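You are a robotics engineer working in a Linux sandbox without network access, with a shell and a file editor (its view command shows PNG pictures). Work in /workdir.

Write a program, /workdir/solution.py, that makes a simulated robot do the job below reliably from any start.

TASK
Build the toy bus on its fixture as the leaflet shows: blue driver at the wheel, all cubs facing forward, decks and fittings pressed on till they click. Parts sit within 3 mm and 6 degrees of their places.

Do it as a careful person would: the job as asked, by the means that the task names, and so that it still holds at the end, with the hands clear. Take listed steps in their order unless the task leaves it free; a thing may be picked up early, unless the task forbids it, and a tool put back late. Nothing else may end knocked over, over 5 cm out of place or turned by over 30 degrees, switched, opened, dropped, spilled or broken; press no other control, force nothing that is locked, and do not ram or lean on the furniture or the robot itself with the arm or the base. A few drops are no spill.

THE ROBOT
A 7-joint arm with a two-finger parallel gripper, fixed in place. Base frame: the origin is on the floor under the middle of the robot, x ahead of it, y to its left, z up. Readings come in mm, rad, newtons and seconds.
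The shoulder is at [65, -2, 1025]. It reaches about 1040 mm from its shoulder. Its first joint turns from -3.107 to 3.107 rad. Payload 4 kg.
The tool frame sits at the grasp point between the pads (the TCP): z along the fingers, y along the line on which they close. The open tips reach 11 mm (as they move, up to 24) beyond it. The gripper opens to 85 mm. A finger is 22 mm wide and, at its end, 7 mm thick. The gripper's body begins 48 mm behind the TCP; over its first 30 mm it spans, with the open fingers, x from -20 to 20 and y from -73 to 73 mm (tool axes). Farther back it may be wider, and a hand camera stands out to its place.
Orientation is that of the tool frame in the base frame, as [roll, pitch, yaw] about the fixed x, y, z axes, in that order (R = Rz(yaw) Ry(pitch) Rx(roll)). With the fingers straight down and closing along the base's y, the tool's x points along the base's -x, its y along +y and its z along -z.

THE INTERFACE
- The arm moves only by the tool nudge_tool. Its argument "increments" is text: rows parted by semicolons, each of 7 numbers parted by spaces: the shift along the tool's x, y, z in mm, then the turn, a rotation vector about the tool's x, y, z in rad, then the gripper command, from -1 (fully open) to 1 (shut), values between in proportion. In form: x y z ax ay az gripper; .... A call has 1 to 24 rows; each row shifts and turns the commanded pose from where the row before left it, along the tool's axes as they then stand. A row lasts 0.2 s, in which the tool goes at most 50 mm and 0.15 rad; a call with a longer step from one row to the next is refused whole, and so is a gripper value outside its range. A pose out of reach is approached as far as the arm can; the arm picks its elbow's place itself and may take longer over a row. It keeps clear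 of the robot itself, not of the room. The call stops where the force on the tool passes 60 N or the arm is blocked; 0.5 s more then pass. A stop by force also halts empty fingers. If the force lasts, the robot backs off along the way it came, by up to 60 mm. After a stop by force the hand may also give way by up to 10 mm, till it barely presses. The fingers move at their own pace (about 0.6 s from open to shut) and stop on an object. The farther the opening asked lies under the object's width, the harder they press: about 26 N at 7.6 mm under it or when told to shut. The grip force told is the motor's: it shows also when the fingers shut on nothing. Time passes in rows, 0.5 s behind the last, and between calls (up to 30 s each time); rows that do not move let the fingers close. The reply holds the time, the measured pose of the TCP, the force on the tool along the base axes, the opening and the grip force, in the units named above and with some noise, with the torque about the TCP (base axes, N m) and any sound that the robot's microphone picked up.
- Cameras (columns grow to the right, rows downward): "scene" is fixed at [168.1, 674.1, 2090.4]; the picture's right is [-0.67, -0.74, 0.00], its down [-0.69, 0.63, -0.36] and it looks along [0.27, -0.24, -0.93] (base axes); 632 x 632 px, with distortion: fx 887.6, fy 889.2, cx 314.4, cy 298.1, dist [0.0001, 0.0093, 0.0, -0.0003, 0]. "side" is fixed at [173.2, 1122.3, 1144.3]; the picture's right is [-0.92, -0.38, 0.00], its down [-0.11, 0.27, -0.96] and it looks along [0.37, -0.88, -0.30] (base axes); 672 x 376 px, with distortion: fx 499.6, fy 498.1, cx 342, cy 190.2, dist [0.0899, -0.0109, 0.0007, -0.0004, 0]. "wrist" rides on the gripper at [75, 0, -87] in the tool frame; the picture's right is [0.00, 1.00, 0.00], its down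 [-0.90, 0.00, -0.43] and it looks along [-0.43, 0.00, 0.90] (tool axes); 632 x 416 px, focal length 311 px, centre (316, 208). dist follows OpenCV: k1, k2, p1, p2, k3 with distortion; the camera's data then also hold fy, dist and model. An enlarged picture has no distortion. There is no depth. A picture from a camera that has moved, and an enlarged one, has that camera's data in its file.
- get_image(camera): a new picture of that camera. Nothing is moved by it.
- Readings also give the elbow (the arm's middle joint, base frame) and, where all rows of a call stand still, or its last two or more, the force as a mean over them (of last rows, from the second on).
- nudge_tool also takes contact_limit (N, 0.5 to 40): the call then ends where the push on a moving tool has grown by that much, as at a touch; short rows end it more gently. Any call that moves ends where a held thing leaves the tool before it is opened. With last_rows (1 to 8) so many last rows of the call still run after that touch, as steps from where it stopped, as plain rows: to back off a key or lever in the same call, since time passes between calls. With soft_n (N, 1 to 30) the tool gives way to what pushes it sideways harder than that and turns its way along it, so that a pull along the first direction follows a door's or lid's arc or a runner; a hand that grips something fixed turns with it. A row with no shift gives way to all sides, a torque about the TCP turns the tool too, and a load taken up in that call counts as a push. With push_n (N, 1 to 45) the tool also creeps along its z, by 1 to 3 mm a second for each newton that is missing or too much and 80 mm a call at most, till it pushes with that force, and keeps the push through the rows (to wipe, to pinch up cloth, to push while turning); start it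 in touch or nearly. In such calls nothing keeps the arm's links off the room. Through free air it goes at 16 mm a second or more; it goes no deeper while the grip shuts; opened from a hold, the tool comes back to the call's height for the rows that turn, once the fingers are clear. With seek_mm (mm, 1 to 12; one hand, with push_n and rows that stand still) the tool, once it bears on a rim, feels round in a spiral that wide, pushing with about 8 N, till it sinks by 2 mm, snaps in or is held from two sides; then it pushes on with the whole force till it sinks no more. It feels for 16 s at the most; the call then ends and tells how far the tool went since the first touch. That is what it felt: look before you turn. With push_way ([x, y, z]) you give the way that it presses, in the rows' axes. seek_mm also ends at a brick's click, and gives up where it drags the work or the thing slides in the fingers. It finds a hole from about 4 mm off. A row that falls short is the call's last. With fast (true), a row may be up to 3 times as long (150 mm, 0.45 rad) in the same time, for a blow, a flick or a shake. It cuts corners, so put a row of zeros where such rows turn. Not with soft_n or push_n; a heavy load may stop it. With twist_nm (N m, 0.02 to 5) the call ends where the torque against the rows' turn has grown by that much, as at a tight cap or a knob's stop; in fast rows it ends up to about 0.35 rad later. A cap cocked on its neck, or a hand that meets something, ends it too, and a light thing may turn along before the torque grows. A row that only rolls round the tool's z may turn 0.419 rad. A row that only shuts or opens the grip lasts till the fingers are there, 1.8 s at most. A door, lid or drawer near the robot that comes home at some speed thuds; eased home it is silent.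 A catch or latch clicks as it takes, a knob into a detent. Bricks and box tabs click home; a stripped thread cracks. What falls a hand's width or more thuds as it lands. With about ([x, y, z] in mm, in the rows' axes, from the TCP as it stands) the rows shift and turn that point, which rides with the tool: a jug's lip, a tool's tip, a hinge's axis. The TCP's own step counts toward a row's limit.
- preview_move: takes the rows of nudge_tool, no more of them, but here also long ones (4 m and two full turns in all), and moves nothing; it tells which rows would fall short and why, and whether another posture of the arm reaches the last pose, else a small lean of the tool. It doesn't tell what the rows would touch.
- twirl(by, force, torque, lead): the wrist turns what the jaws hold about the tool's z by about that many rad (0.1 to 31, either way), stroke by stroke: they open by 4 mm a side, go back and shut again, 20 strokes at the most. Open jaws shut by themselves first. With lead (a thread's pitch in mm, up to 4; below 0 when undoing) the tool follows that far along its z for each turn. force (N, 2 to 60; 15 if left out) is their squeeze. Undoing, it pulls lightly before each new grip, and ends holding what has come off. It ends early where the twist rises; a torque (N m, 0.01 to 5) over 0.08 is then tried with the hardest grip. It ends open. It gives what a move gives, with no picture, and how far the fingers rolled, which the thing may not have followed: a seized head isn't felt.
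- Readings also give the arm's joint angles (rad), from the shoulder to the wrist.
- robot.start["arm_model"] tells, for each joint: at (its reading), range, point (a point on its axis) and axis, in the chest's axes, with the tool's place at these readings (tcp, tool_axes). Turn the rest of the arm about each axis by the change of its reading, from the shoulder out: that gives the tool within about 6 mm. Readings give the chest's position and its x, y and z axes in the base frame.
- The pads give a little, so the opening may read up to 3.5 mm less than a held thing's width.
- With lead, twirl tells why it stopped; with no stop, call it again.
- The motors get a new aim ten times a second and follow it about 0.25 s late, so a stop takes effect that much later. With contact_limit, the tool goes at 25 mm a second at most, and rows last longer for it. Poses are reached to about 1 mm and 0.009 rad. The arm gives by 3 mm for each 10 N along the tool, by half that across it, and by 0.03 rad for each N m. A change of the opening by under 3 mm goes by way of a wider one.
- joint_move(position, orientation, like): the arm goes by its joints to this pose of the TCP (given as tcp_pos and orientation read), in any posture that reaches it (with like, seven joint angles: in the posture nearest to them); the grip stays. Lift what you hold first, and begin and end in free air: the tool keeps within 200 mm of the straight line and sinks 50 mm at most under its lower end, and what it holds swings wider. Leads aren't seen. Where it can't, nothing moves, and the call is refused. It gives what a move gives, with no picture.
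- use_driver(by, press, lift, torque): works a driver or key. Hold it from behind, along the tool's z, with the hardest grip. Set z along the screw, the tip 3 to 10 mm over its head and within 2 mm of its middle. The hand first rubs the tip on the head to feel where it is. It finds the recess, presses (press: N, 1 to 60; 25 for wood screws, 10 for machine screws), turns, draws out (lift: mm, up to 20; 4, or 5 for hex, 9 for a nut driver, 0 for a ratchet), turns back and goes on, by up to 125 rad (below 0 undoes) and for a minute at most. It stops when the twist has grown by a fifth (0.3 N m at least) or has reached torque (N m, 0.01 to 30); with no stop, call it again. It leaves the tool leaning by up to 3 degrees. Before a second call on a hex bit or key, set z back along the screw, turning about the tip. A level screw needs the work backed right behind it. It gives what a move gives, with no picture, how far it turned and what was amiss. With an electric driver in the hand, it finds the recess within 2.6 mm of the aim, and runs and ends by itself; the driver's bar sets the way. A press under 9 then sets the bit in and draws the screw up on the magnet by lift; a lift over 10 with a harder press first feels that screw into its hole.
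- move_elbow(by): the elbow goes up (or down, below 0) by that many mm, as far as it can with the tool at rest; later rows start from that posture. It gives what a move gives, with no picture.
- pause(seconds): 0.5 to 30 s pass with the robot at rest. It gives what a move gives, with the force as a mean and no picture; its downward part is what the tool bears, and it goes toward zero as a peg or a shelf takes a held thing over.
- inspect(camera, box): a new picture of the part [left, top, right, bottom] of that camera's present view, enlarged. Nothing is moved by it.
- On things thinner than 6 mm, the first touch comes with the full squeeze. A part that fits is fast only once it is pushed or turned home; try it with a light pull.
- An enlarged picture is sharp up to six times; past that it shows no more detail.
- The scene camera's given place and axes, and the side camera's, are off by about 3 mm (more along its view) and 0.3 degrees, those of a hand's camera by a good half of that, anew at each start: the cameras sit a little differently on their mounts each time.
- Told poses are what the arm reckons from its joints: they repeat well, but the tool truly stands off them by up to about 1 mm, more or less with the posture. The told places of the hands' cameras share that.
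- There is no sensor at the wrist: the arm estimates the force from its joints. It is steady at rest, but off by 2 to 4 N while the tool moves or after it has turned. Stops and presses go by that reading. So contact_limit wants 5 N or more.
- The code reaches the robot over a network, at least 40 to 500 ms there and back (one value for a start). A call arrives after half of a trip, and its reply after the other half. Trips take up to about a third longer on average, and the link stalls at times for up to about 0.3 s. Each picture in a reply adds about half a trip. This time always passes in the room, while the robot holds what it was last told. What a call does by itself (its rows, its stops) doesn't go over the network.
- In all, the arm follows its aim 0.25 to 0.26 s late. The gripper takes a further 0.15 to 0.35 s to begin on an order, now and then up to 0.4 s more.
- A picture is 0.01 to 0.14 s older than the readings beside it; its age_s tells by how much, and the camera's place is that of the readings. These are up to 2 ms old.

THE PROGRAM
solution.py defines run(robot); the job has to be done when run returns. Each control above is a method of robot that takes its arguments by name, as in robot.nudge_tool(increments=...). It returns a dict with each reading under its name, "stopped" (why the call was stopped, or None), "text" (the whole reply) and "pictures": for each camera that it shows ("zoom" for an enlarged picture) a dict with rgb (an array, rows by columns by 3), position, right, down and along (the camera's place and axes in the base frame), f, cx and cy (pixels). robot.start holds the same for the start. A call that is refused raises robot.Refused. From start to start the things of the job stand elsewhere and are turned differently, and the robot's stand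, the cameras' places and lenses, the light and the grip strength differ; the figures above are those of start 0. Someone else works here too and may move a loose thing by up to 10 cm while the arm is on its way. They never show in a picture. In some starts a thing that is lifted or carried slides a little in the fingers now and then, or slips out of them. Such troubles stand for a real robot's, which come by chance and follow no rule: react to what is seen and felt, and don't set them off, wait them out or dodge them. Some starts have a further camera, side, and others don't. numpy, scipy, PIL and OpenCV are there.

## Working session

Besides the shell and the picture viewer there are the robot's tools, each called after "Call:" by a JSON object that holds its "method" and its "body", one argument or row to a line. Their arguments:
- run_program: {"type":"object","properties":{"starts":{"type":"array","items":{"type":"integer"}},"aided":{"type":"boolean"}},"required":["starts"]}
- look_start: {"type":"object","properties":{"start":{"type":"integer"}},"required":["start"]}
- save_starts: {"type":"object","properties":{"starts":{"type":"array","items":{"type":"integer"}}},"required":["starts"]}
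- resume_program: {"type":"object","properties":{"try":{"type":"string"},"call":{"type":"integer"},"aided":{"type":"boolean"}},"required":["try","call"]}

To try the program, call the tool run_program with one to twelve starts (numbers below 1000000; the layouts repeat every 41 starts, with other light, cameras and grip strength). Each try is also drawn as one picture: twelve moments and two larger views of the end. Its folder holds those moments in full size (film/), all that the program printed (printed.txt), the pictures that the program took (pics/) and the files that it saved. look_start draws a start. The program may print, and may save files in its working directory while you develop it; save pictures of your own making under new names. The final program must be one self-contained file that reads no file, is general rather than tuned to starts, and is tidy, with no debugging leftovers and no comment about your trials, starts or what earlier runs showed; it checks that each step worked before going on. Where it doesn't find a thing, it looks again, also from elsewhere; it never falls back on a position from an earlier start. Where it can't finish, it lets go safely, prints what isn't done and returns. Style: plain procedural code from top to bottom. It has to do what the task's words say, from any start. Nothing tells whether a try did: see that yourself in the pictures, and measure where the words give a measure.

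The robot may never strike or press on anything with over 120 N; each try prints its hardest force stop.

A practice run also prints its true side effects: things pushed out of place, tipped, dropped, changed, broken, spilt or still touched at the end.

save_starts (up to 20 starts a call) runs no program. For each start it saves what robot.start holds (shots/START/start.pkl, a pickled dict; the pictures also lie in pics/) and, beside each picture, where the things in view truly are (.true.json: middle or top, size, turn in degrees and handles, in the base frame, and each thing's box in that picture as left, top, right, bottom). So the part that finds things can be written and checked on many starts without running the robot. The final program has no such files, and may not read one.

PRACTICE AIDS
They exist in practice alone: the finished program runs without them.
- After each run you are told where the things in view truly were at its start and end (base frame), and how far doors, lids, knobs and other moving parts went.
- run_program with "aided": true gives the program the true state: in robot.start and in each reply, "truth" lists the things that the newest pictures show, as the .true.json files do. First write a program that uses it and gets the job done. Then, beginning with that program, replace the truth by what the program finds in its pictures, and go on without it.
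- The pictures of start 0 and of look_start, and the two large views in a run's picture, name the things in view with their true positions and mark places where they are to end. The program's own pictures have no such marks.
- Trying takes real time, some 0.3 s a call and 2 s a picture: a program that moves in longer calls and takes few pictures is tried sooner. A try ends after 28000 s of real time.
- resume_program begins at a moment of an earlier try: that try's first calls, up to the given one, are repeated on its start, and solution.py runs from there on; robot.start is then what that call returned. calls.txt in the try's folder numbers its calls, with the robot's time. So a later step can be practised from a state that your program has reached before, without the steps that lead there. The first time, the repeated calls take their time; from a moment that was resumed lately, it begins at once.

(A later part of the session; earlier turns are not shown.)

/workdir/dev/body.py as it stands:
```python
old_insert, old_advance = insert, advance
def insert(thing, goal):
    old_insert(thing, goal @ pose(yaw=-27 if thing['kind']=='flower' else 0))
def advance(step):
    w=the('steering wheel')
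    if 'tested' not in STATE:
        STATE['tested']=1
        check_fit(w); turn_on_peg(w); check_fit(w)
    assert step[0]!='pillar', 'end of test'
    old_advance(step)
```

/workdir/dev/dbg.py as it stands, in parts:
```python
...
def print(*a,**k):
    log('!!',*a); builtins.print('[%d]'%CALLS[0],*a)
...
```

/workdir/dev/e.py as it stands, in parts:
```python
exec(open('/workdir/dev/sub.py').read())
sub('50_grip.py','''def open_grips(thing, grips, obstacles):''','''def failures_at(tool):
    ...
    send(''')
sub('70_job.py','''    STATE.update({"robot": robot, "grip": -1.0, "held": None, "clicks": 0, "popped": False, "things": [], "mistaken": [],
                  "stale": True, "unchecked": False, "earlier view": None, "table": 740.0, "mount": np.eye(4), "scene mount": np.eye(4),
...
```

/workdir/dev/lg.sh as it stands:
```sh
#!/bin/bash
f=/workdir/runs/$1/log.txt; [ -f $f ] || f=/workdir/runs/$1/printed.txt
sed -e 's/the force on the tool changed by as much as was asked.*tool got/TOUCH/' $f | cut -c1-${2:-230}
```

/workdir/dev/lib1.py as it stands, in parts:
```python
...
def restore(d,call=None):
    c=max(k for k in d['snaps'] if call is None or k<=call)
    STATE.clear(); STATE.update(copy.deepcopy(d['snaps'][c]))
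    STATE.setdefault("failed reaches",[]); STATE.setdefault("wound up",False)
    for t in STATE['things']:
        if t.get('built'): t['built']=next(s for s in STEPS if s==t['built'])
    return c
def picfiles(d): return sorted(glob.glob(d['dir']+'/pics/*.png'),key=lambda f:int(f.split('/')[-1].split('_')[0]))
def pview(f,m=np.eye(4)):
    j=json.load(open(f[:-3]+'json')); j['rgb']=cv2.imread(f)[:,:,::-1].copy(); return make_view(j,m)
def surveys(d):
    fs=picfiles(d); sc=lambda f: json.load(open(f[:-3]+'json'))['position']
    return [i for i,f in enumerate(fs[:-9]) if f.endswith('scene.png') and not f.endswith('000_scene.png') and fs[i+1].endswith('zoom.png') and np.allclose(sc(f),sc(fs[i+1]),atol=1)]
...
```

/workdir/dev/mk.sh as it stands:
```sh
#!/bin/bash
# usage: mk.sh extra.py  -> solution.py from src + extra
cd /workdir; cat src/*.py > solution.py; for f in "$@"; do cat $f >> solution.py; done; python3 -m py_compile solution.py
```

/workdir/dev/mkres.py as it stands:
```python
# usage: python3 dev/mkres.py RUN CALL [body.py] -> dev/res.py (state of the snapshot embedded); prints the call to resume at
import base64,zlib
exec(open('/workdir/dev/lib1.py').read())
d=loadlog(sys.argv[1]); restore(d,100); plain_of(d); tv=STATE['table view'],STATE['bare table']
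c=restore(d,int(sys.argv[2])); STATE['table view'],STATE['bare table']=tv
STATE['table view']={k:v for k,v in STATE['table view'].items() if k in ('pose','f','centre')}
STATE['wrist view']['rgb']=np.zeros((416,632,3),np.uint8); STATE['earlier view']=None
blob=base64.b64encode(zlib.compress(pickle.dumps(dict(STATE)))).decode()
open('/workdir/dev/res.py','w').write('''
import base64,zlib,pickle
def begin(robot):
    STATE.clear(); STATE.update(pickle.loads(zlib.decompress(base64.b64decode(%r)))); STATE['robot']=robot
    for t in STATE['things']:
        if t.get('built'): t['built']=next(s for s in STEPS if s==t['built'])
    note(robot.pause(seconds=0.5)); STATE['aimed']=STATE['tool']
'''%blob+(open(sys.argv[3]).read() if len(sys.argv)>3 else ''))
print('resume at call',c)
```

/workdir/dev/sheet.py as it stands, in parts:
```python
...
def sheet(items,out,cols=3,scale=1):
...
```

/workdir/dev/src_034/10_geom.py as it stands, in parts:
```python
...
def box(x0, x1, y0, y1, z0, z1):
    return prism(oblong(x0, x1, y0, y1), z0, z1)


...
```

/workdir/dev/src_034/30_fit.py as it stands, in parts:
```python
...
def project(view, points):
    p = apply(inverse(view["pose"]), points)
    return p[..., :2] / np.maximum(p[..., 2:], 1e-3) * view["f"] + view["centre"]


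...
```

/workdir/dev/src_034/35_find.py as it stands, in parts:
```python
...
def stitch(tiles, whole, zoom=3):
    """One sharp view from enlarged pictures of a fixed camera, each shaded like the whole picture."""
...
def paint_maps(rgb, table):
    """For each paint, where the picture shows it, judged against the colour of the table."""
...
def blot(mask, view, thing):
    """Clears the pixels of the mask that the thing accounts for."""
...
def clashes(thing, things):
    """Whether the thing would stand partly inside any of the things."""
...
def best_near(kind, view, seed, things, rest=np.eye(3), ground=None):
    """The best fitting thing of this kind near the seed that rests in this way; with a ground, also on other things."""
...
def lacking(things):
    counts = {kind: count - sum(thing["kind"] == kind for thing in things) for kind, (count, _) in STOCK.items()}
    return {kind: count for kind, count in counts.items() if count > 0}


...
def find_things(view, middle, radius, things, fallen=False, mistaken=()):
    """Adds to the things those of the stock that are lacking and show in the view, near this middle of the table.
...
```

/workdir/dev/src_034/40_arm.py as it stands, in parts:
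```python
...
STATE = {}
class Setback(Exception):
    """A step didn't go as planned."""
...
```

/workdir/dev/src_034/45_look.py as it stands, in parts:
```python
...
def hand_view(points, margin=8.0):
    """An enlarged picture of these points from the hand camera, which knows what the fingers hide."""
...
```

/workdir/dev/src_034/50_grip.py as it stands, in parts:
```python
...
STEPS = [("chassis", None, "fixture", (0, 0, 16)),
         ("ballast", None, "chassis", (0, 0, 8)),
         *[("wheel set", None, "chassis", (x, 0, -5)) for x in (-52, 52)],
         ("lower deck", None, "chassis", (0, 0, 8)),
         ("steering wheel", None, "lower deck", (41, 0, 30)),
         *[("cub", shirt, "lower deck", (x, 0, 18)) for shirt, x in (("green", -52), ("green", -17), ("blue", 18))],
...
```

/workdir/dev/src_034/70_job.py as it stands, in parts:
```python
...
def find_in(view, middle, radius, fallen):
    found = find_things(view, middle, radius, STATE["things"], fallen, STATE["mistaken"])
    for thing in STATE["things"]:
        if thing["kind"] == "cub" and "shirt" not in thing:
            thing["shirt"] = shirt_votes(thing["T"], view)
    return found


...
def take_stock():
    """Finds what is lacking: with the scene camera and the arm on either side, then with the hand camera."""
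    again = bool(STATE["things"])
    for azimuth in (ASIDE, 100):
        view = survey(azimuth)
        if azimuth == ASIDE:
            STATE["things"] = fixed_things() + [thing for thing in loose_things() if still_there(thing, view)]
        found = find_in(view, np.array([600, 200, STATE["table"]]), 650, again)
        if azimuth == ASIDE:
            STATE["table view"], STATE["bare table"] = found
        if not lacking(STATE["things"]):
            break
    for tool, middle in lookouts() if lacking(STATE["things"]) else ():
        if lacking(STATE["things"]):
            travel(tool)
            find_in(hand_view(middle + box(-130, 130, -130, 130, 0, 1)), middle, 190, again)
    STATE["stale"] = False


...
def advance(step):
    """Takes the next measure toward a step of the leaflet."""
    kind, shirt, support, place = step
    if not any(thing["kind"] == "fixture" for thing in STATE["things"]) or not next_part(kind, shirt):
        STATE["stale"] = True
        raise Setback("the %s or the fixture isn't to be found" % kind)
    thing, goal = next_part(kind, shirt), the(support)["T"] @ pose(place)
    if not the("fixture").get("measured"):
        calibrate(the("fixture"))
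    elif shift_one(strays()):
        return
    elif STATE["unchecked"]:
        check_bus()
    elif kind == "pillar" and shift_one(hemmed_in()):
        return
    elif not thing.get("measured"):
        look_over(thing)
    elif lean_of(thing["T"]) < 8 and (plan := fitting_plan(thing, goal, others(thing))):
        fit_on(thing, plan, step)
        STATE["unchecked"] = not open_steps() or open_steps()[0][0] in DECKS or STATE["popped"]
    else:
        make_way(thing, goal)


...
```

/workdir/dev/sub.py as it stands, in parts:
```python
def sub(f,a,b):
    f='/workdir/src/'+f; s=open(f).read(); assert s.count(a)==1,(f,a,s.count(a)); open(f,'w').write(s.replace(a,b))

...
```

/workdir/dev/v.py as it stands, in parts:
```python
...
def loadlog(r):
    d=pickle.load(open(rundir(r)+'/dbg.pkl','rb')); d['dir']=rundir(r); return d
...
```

```bash
cd /workdir; dev/lg.sh 034_start141 | grep -v move_elbow | grep -E "STOCK|Setback|STEP 1[789]|STEP 0 "; echo == 146; dev/lg.sh 034_start146 | grep -v move_elbow | sed -n "/STEP 5 /,/STEP 6/p"; echo; grep -h -E "off \[" runs/034_*/log.txt | awk '{print}' | wc -l; grep -c "TURN" runs/034_*/log.txt runs/032_*/log.txt | tr '\n' ' '
```

```text
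STOCK call 2 - 43 lacking {'cub': 1} gone [] new []
STEP 0 ('chassis', None, 'fixture', (0, 0, 16)) call 43 t=55 cpu 14
STEP 17 ('cub', 'orange', 'upper deck', (-39, 0, 4)) call 646 t=1124 cpu 101
STEP 18 ('cub', 'orange', 'upper deck', (-6, 0, 4)) call 679 t=1179 cpu 110
STEP 19 ('cub', 'orange', 'upper deck', (27, 0, 4)) call 711 t=1237 cpu 120
!! Setback: the cub or the fixture isn't to be found
!! STOCK call 712 - 724 lacking {} gone [] new ['cub [485, 125, 742] 0.68']
== 146
STEP 5 ('steering wheel', None, 'lower deck', (41, 0, 30)) call 207 t=414 cpu 27
  fit[214] look_over steering wheel a=0.79 d= [-0.09 -0.56 -0.42 -0.   -0.    0.46]
  pick steering wheel [424.24 363.37 741.17] yaw 10.3 lean 0 tilt 0 w 19.0 31.0 room 6.1 to [549.33 299.22 795.17] lean 0 
  fit[222] reach_for steering wheel a=0.85 d= [ 0.09 -0.09 -0.    0.    0.    0.02]
  fit[227] in_hand steering wheel a=0.57 d= [-0.61 -0.09  1.49  0.   -0.7  -0.  ]
  held w=19.2 f=40.0
  fit[230] in_hand steering wheel a=0.56 d= [-0.4  -0.03  0.56  0.   -1.11 -0.  ]
  kept 0.68
    [234]  stopped in row 18: TOUCH tcp [549.4 298.7 827.7] w 19.2 
  pressed 9: off [ 0.04 -0.52 -0.3 ] F [-0.6 -0.5  0.9]
    [235]  stopped in row 7: TOUCH tcp [549.6 298.7 827.7] w 19.2 
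  pressed 16: off [ 0.24 -0.52 -0.3 ] F [-1.4 -2.2  1.9]
  fit[237] in_hand steering wheel a=0.59 d= [-0.78 -0.06  0.92  0.   -1.71 -0.  ]
  kept 0.56
    [241]  stopped in row 17: TOUCH tcp [549.8 298.7 827.5] w 19.2 
  pressed 9: off [ 0.44 -0.52 -0.5 ] F [-0.9 -1.7  1.2]
    [242]  stopped in row 7: TOUCH tcp [549.9 298.6 827.5] w 19.2 
  pressed 16: off [ 0.54 -0.62 -0.5 ] F [-0.7 -1.2  1.9]
!! Setback: the steering wheel doesn't go into its place
RECOVER call 243 holding True 19.2
    [245]  stopped in row 18: TOUCH tcp [447.5 318.3 773.7] w 19.2 
  pressed 6: off [ 0.36  0.53 -0.3 ] F [ 0.3 -0.4  1.8]
 check_bus call 247
  fit[252] check_fit lower deck a=0.69 d= [-0.18 -0.34  0.12  0.28  0.33 -0.38]
  fit[264] look_over steering wheel a=0.78 d= [ 0.34 -0.01  0.02  0.    0.   -0.98]
  pick steering wheel [447.46 317.78 741.17] yaw -150.9 lean 0 tilt 0 w 19.0 31.0 room 6.0 to [549.04 299.1  795.17] lean 0 
  fit[272] reach_for steering wheel a=0.80 d= [-0.11  0.04  0.    0.    0.    0.1 ]
  fit[277] in_hand steering wheel a=0.74 d= [ 0.66  0.01 -0.41 -0.    0.24 -0.  ]
  held w=18.7 f=40.0
  fit[280] in_hand steering wheel a=0.82 d= [ 0.03 -0.   -0.06  0.   -0.26 -0.  ]
  kept 0.77
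    [282]  heard: snap | stopped in row 18: TOUCH tcp [548.4 299.5 828.3] w 18.7 
  pressed 9: off [-0.19  0.4  -0.5 ] F [-0.3 -0.1  0.5]
  fit[289] check_fit steering wheel a=0.85 d= [-0.02 -0.01  0.33  0.14 -0.03  1.47]
STEP 6 ('cub', 'green', 'lower deck', (-52, 0, 18)) call 289 t=581 cpu 40

266
runs/034_start135/log.txt:0 runs/034_start137/log.txt:0 runs/034_start138/log.txt:0 runs/034_start139/log.txt:0 runs/034_start140/log.txt:0 runs/034_start141/log.txt:0 runs/034_start142/log.txt:0 runs/034_start144/log.txt:0 runs/034_start145/log.txt:0 runs/034_start146/log.txt:0 runs/034_start147/log.txt:0 runs/034_start148/log.txt:0 runs/032_start123/log.txt:0 runs/032_start124/log.txt:0 runs/032_start125/log.txt:0 runs/032_start126/log.txt:0 runs/032_start127/log.txt:0 runs/032_start128/log.txt:0 runs/032_start129/log.txt:0 runs/032_start130/log.txt:0 runs/032_start131/log.txt:0 runs/032_start132/log.txt:0 runs/032_start133/log.txt:0 runs/032_start134/log.txt:0 
```

View /workdir/runs/034_start141/film.png

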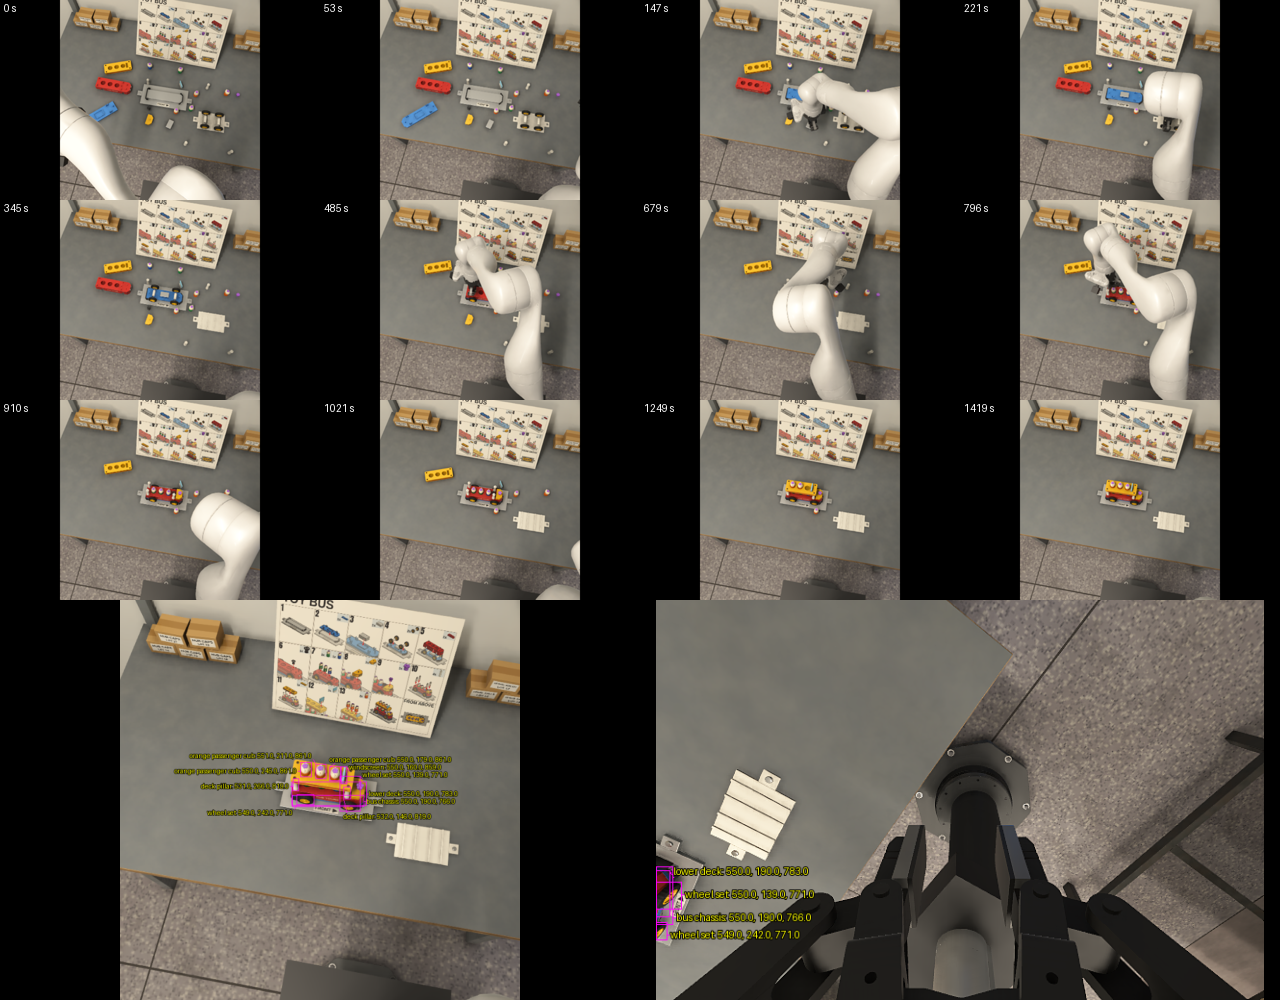

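```bash
cd /workdir && cat > dev/t4.py <<'E'
exec(open('/workdir/dev/lib1.py').read())
d=loadlog('034_start141'); c=restore(d,43); print(c)
fs=picfiles(d); k=surveys(d)[0]
v=stitch([pview(f) for f in fs[k+1:k+10]],pview(fs[k]))
th=[]; t=time.time(); top,bare=find_things(v,np.array([600,200,740]),650,th); print(lacking(th),time.time()-t)
for x in th: print(x['kind'],x['T'][:3,3],'%.2f'%x['score'])
b=best_near('cub',v,np.array([484,123,740.]),th); print(b.get('T',np.eye(4))[:3,3],b['score'])
b=best_near('cub',v,np.array([484,123,740.]),[]); print(b['T'][:3,3],b['score'],[ (x['kind']) for x in th if clashes(b,[x])])
free=np.ones(top['rgb'].shape[:2],np.float32)
for x in th: blot(free,top,x)
p=project(top,np.array([484,123,760.])).astype(int); s=np.s_[p[1]-60:p[1]+60,p[0]-90:p[0]+90]
pm=paint_maps(top['rgb'],v['bare']['rgb'])['purple']
big=lambda a: cv2.resize(a,None,fx=4,fy=4,interpolation=cv2.INTER_NEAREST)
sheet([('top',big(top['rgb'][s])),('free/purple',big((np.dstack([pm,free,pm])[s]*255).astype(np.uint8)))],'/workdir/dev/m1.png',2,1.0)
t=time.time(); find_things(v,np.array([600,200,740]),650,th,True); print(lacking(th),time.time()-t,th[-1])
E
python3 dev/t4.py; grep -h "STOCK call 2" runs/03[24]_*/log.txt runs/02[679]_*/log.txt | grep -v "lacking {} gone \[\] new \[\]" | cut -c1-200
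```

```text
43
{'cub': 1} 10.35213303565979
leaflet [757.8 169.1 739.8] 0.72
chassis [410.46 478.43 739.4 ] 0.70
lower deck [563.27 444.6  739.5 ] 0.69
upper deck [671.38 452.19 739.4 ] 0.84
wheel set [466.46 -74.43 742.7 ] 0.72
wheel set [466.52 -12.65 742.7 ] 0.72
fixture [551.2  190.88 739.8 ] 0.65
stand [466.27 -43.43 739.8 ] 0.57
bonnet [424.84 240.79 739.5 ] 0.80
cub [701.03 291.14 739.5 ] 0.74
cub [703.2  135.27 739.5 ] 0.64
cub [510.65  57.48 739.5 ] 0.68
cub [588.58  42.41 739.5 ] 0.69
cub [ 618.79 -103.4   739.5 ] 0.76
flower [ 622.17 -159.56  739.6 ] 0.69
windscreen [624.42 120.73 739.6 ] 0.69
steering wheel [479.05 253.53 739.8 ] 0.61
pillar [635.5   -8.92 739.8 ] 0.71
pillar [342.59  62.83 739.8 ] 0.62
pillar [ 338.34 -133.52  739.8 ] 0.64
pillar [611.19 283.34 739.8 ] 0.56
ballast [420.19 144.74 739.6 ] 0.71
[485.49 125.04 739.5 ] 0.6694293066587388
[485.49 125.04 739.5 ] 0.6694293066587388 []
{} 2.212225914001465 {'kind': 'cub', 'T': array([[ -0.29,   0.96,  -0.  , 485.49],
       [ -0.96,  -0.29,  -0.  , 125.04],
       [ -0.  ,   0.  ,   1.  , 739.5 ],
       [  0.  ,   0.  ,   0.  ,   1.  ]]), 'score': np.float64(0.6787929870042929)}
STOCK call 2 - 13 lacking {} gone [] new ['pillar [526, 220, 740] 0.47', 'pillar [512, 308, 740] 0.41']
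!! STOCK call 218 - 231 lacking {} gone [] new ['chassis [601, 357, 762] 0.70 LEAN 180']
!! STOCK call 239 - 252 lacking {} gone [] new ['chassis [601, 357, 762] 0.70 LEAN 180']
STOCK call 2 - 13 lacking {} gone [] new ['stand [510, 12, 740] 0.47']
STOCK call 2 - 13 lacking {} gone [] new ['pillar [548, 45, 740] 0.47', 'pillar [401, 228, 740] 0.38']
STOCK call 2 - 15 lacking {} gone [] new ['pillar [397, 245, 740] 0.50']
STOCK call 2 - 14 lacking {} gone [] new ['pillar [448, 38, 740] 0.49', 'pillar [270, 142, 740] 0.43', 'pillar [378, 154, 740] 0.41']
STOCK call 2 - 13 lacking {} gone [] new ['pillar [662, 233, 740] 0.49', 'pillar [389, 28, 740] 0.47']
STOCK call 2 - 43 lacking {'cub': 1} gone [] new []
STOCK call 2 - 13 lacking {} gone [] new ['ballast [307, 226, 740] 0.49']
STOCK call 2 - 14 lacking {} gone [] new ['pillar [522, 305, 740] 0.46']
STOCK call 2 - 14 lacking {} gone [] new ['pillar [253, 123, 740] 0.48']
STOCK call 2 - 13 lacking {} gone [] new ['pillar [418, 99, 740] 0.48']
STOCK call 2 - 13 lacking {} gone [] new ['pillar [380, 191, 740] 0.46']
!! STOCK call 227 - 238 lacking {} gone [] new ['lower deck [568, 375, 820] 0.56 LEAN 173']
STOCK call 2 - 13 lacking {} gone [] new ['pillar [536, -57, 740] 0.49', 'pillar [552, 202, 740] 0.45', 'pillar [314, 129, 740] 0.39', 'pillar [247, 128, 740] 0.36']
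STOCK call 2 - 14 lacking {} gone [] new ['pillar [342, 12, 740] 0.47', 'pillar [450, 221, 740] 0.39']
STOCK call 2 - 13 lacking {} gone [] new ['cub [570, 116, 740] 0.49']
STOCK call 2 - 13 lacking {} gone [] new ['steering wheel [422, 168, 740] 0.47', 'pillar [487, 86, 740] 0.42']
!! STOCK call 204 - 216 lacking {} gone [] new ['lower deck [528, 382, 741] 0.82']
STOCK call 2 - 14 lacking {} gone [] new ['steering wheel [418, 365, 740] 0.48', 'pillar [328, 206, 740] 0.47', 'pillar [445, 264, 740] 0.46']
STOCK call 2 - 13 lacking {} gone [] new ['steering wheel [342, 313, 740] 0.49']
STOCK call 2 - 13 lacking {} gone [] new ['pillar [560, 221, 740] 0.42', 'pillar [358, 200, 740] 0.40']
!! STOCK call 239 - 294 lacking {'cub': 1} gone [] new []
!! STOCK call 252 - 263 lacking {} gone [] new ['cub [580, 188, 740] 0.75']
STOCK call 2 - 13 lacking {} gone [] new ['pillar [445, 32, 740] 0.47', 'pillar [375, 148, 740] 0.43', 'pillar [267, 135, 740] 0.42']
STOCK call 2 - 13 lacking {} gone [] new ['pillar [314, 125, 740] 0.48', 'pillar [247, 124, 740] 0.45']
STOCK call 2 - 13 lacking {} gone [] new ['leaflet [753, 407, 740] 0.49', 'steering wheel [428, 296, 740] 0.42', 'pillar [589, -77, 740] 0.48', 'pillar [712, 64, 740] 0.48', 'pillar [421, -46, 740] 0.
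```

View /workdir/dev/m1.png

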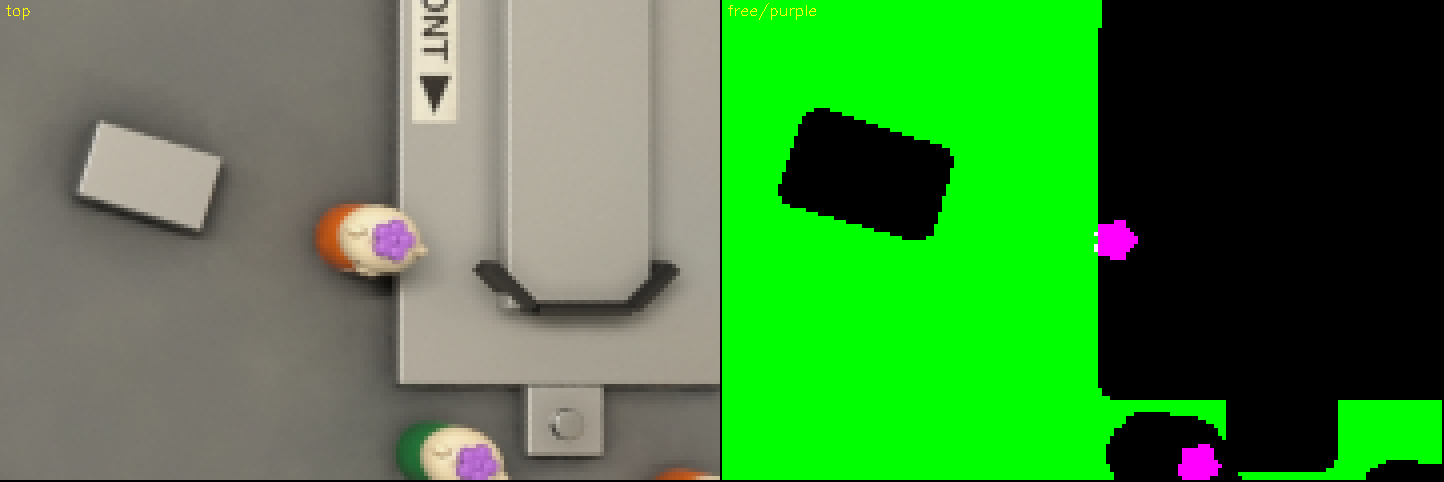

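```bash
cd /workdir && python3 - <<'E'
exec(open('/workdir/dev/sub.py').read())
sub('70_job.py','''    """Finds what is lacking: with the scene camera and the arm on either side, then with the hand camera."""
''','''    """Finds what is lacking: with the scene camera and the arm on either side, then with the hand camera.

    The first time it looks for things that stand upright; from then on also for things in any posture.
    """
''')
sub('70_job.py','''            find_in(hand_view(middle + box(-130, 130, -130, 130, 0, 1)), middle, 190, again)
    STATE["stale"] = False
''','''            find_in(hand_view(middle + box(-130, 130, -130, 130, 0, 1)), middle, 190, again)
    STATE["stale"] = bool(STATE["things"] and lacking(STATE["things"])) and not again
''')
sub('70_job.py','''        raise Setback("the %s or the fixture isn't to be found" % kind)''','''        raise Setback("the %s or the fixture isn't to be found" % kind)''')
E
cat > dev/stop.py <<'E'

STEPS[1:]=[]
E
dev/mk.sh dev/dbg.py dev/stop.py; awk 'length>120 {print FILENAME": "FNR}' src/*.py; head -3 runs/034_start141/calls.txt
```

```text
1 1.3 s nudge_tool
2 7.8 s joint_move
3 12.7 s nudge_tool
```

```bash
cd /workdir && python3 dev/mkres.py 034_start141 2 && dev/mk.sh dev/res.py dev/dbg.py dev/stop.py
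```

```text
resume at call 2
```

Call:
{"method": "resume_program", "body": {
  "try": "034_start141",
  "call": 2
}}

```text
start 141: the program ran to its end; ended at 177 s after 116 calls; force stops 0; side effects: none; picture: runs/035_start141/film.png
truly, at the start (base frame, mm): bus chassis middle [408.0, 478.0, 750.0], turned 133.0 degrees; ballast weight middle [419.0, 143.0, 746.0], turned -17.0 degrees; wheel set middle [465.0, -14.0, 763.0], turned -90.0 degrees; wheel set middle [465.0, -76.0, 763.0], turned -90.0 degrees; windscreen middle [623.0, 120.0, 755.0], turned 115.0 degrees; blue driver cub middle [700.0, 290.0, 761.0], turned 74.0 degrees; green passenger cub middle [702.0, 134.0, 761.0], turned -61.0 degrees; green passenger cub middle [509.0, 56.0, 761.0], turned -25.0 degrees; orange passenger cub middle [484.0, 123.0, 761.0], turned -18.0 degrees; orange passenger cub middle [587.0, 41.0, 761.0], turned -33.0 degrees; orange passenger cub middle [618.0, -106.0, 761.0], turned 38.0 degrees; lower deck middle [561.0, 444.0, 759.0], turned -92.0 degrees; steering wheel middle [477.0, 253.0, 748.0], turned 173.0 degrees; deck pillar middle [610.0, 283.0, 765.0], turned -136.0 degrees; deck pillar middle [337.0, -135.0, 765.0], turned -23.0 degrees; deck pillar middle [341.0, 61.0, 765.0], turned 27.0 degrees
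truly, at the end (base frame, mm): bus chassis middle [550.0, 190.0, 766.0], turned -90.0 degrees; ballast weight middle [419.0, 143.0, 746.0], turned -17.0 degrees; wheel set middle [465.0, -14.0, 763.0], turned -90.0 degrees; wheel set middle [465.0, -76.0, 763.0], turned -90.0 degrees; windscreen middle [623.0, 120.0, 755.0], turned 115.0 degrees; blue driver cub middle [700.0, 290.0, 761.0], turned 74.0 degrees; green passenger cub middle [702.0, 134.0, 761.0], turned -61.0 degrees; green passenger cub middle [509.0, 56.0, 761.0], turned -25.0 degrees; orange passenger cub middle [484.0, 123.0, 761.0], turned -18.0 degrees; orange passenger cub middle [587.0, 41.0, 761.0], turned -33.0 degrees; orange passenger cub middle [618.0, -106.0, 761.0], turned 38.0 degrees; lower deck middle [561.0, 444.0, 759.0], turned -92.0 degrees; steering wheel middle [477.0, 253.0, 748.0], turned 173.0 degrees; deck pillar middle [610.0, 283.0, 765.0], turned -136.0 degrees; deck pillar middle [337.0, -135.0, 765.0], turned -23.0 degrees; deck pillar middle [341.0, 61.0, 765.0], turned 27.0 degrees
[53] STOCK call 42 - 53 lacking {} gone [] new ['cub [485, 125, 739] 0.68']
[116] The bus is built.
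[116] END pics 55 t=177 cpu 22
```

```bash
cd /workdir && cp -r src dev/src_036 && dev/mk.sh && wc -l solution.py && grep -nE "pickle|open\(|truth|import |assert|print\(" solution.py; python3 -m pyflakes solution.py 2>&1 | head; md5sum solution.py
```

```text
2087 solution.py
7:import itertools
8:import re
10:import cv2
11:import numpy as np
12:from scipy.ndimage import binary_fill_holes, distance_transform_edt, median_filter
13:from scipy.spatial import ConvexHull
14:from scipy.spatial.transform import Rotation
2059:    print("Not done: " + ", ".join(undone) if undone else "The bus is built.")
2082:            print("Setback:", setback)
python3.13: No module named pyflakes
97df7dd322bdfd47d12136f42f8aa4d4  solution.py
```

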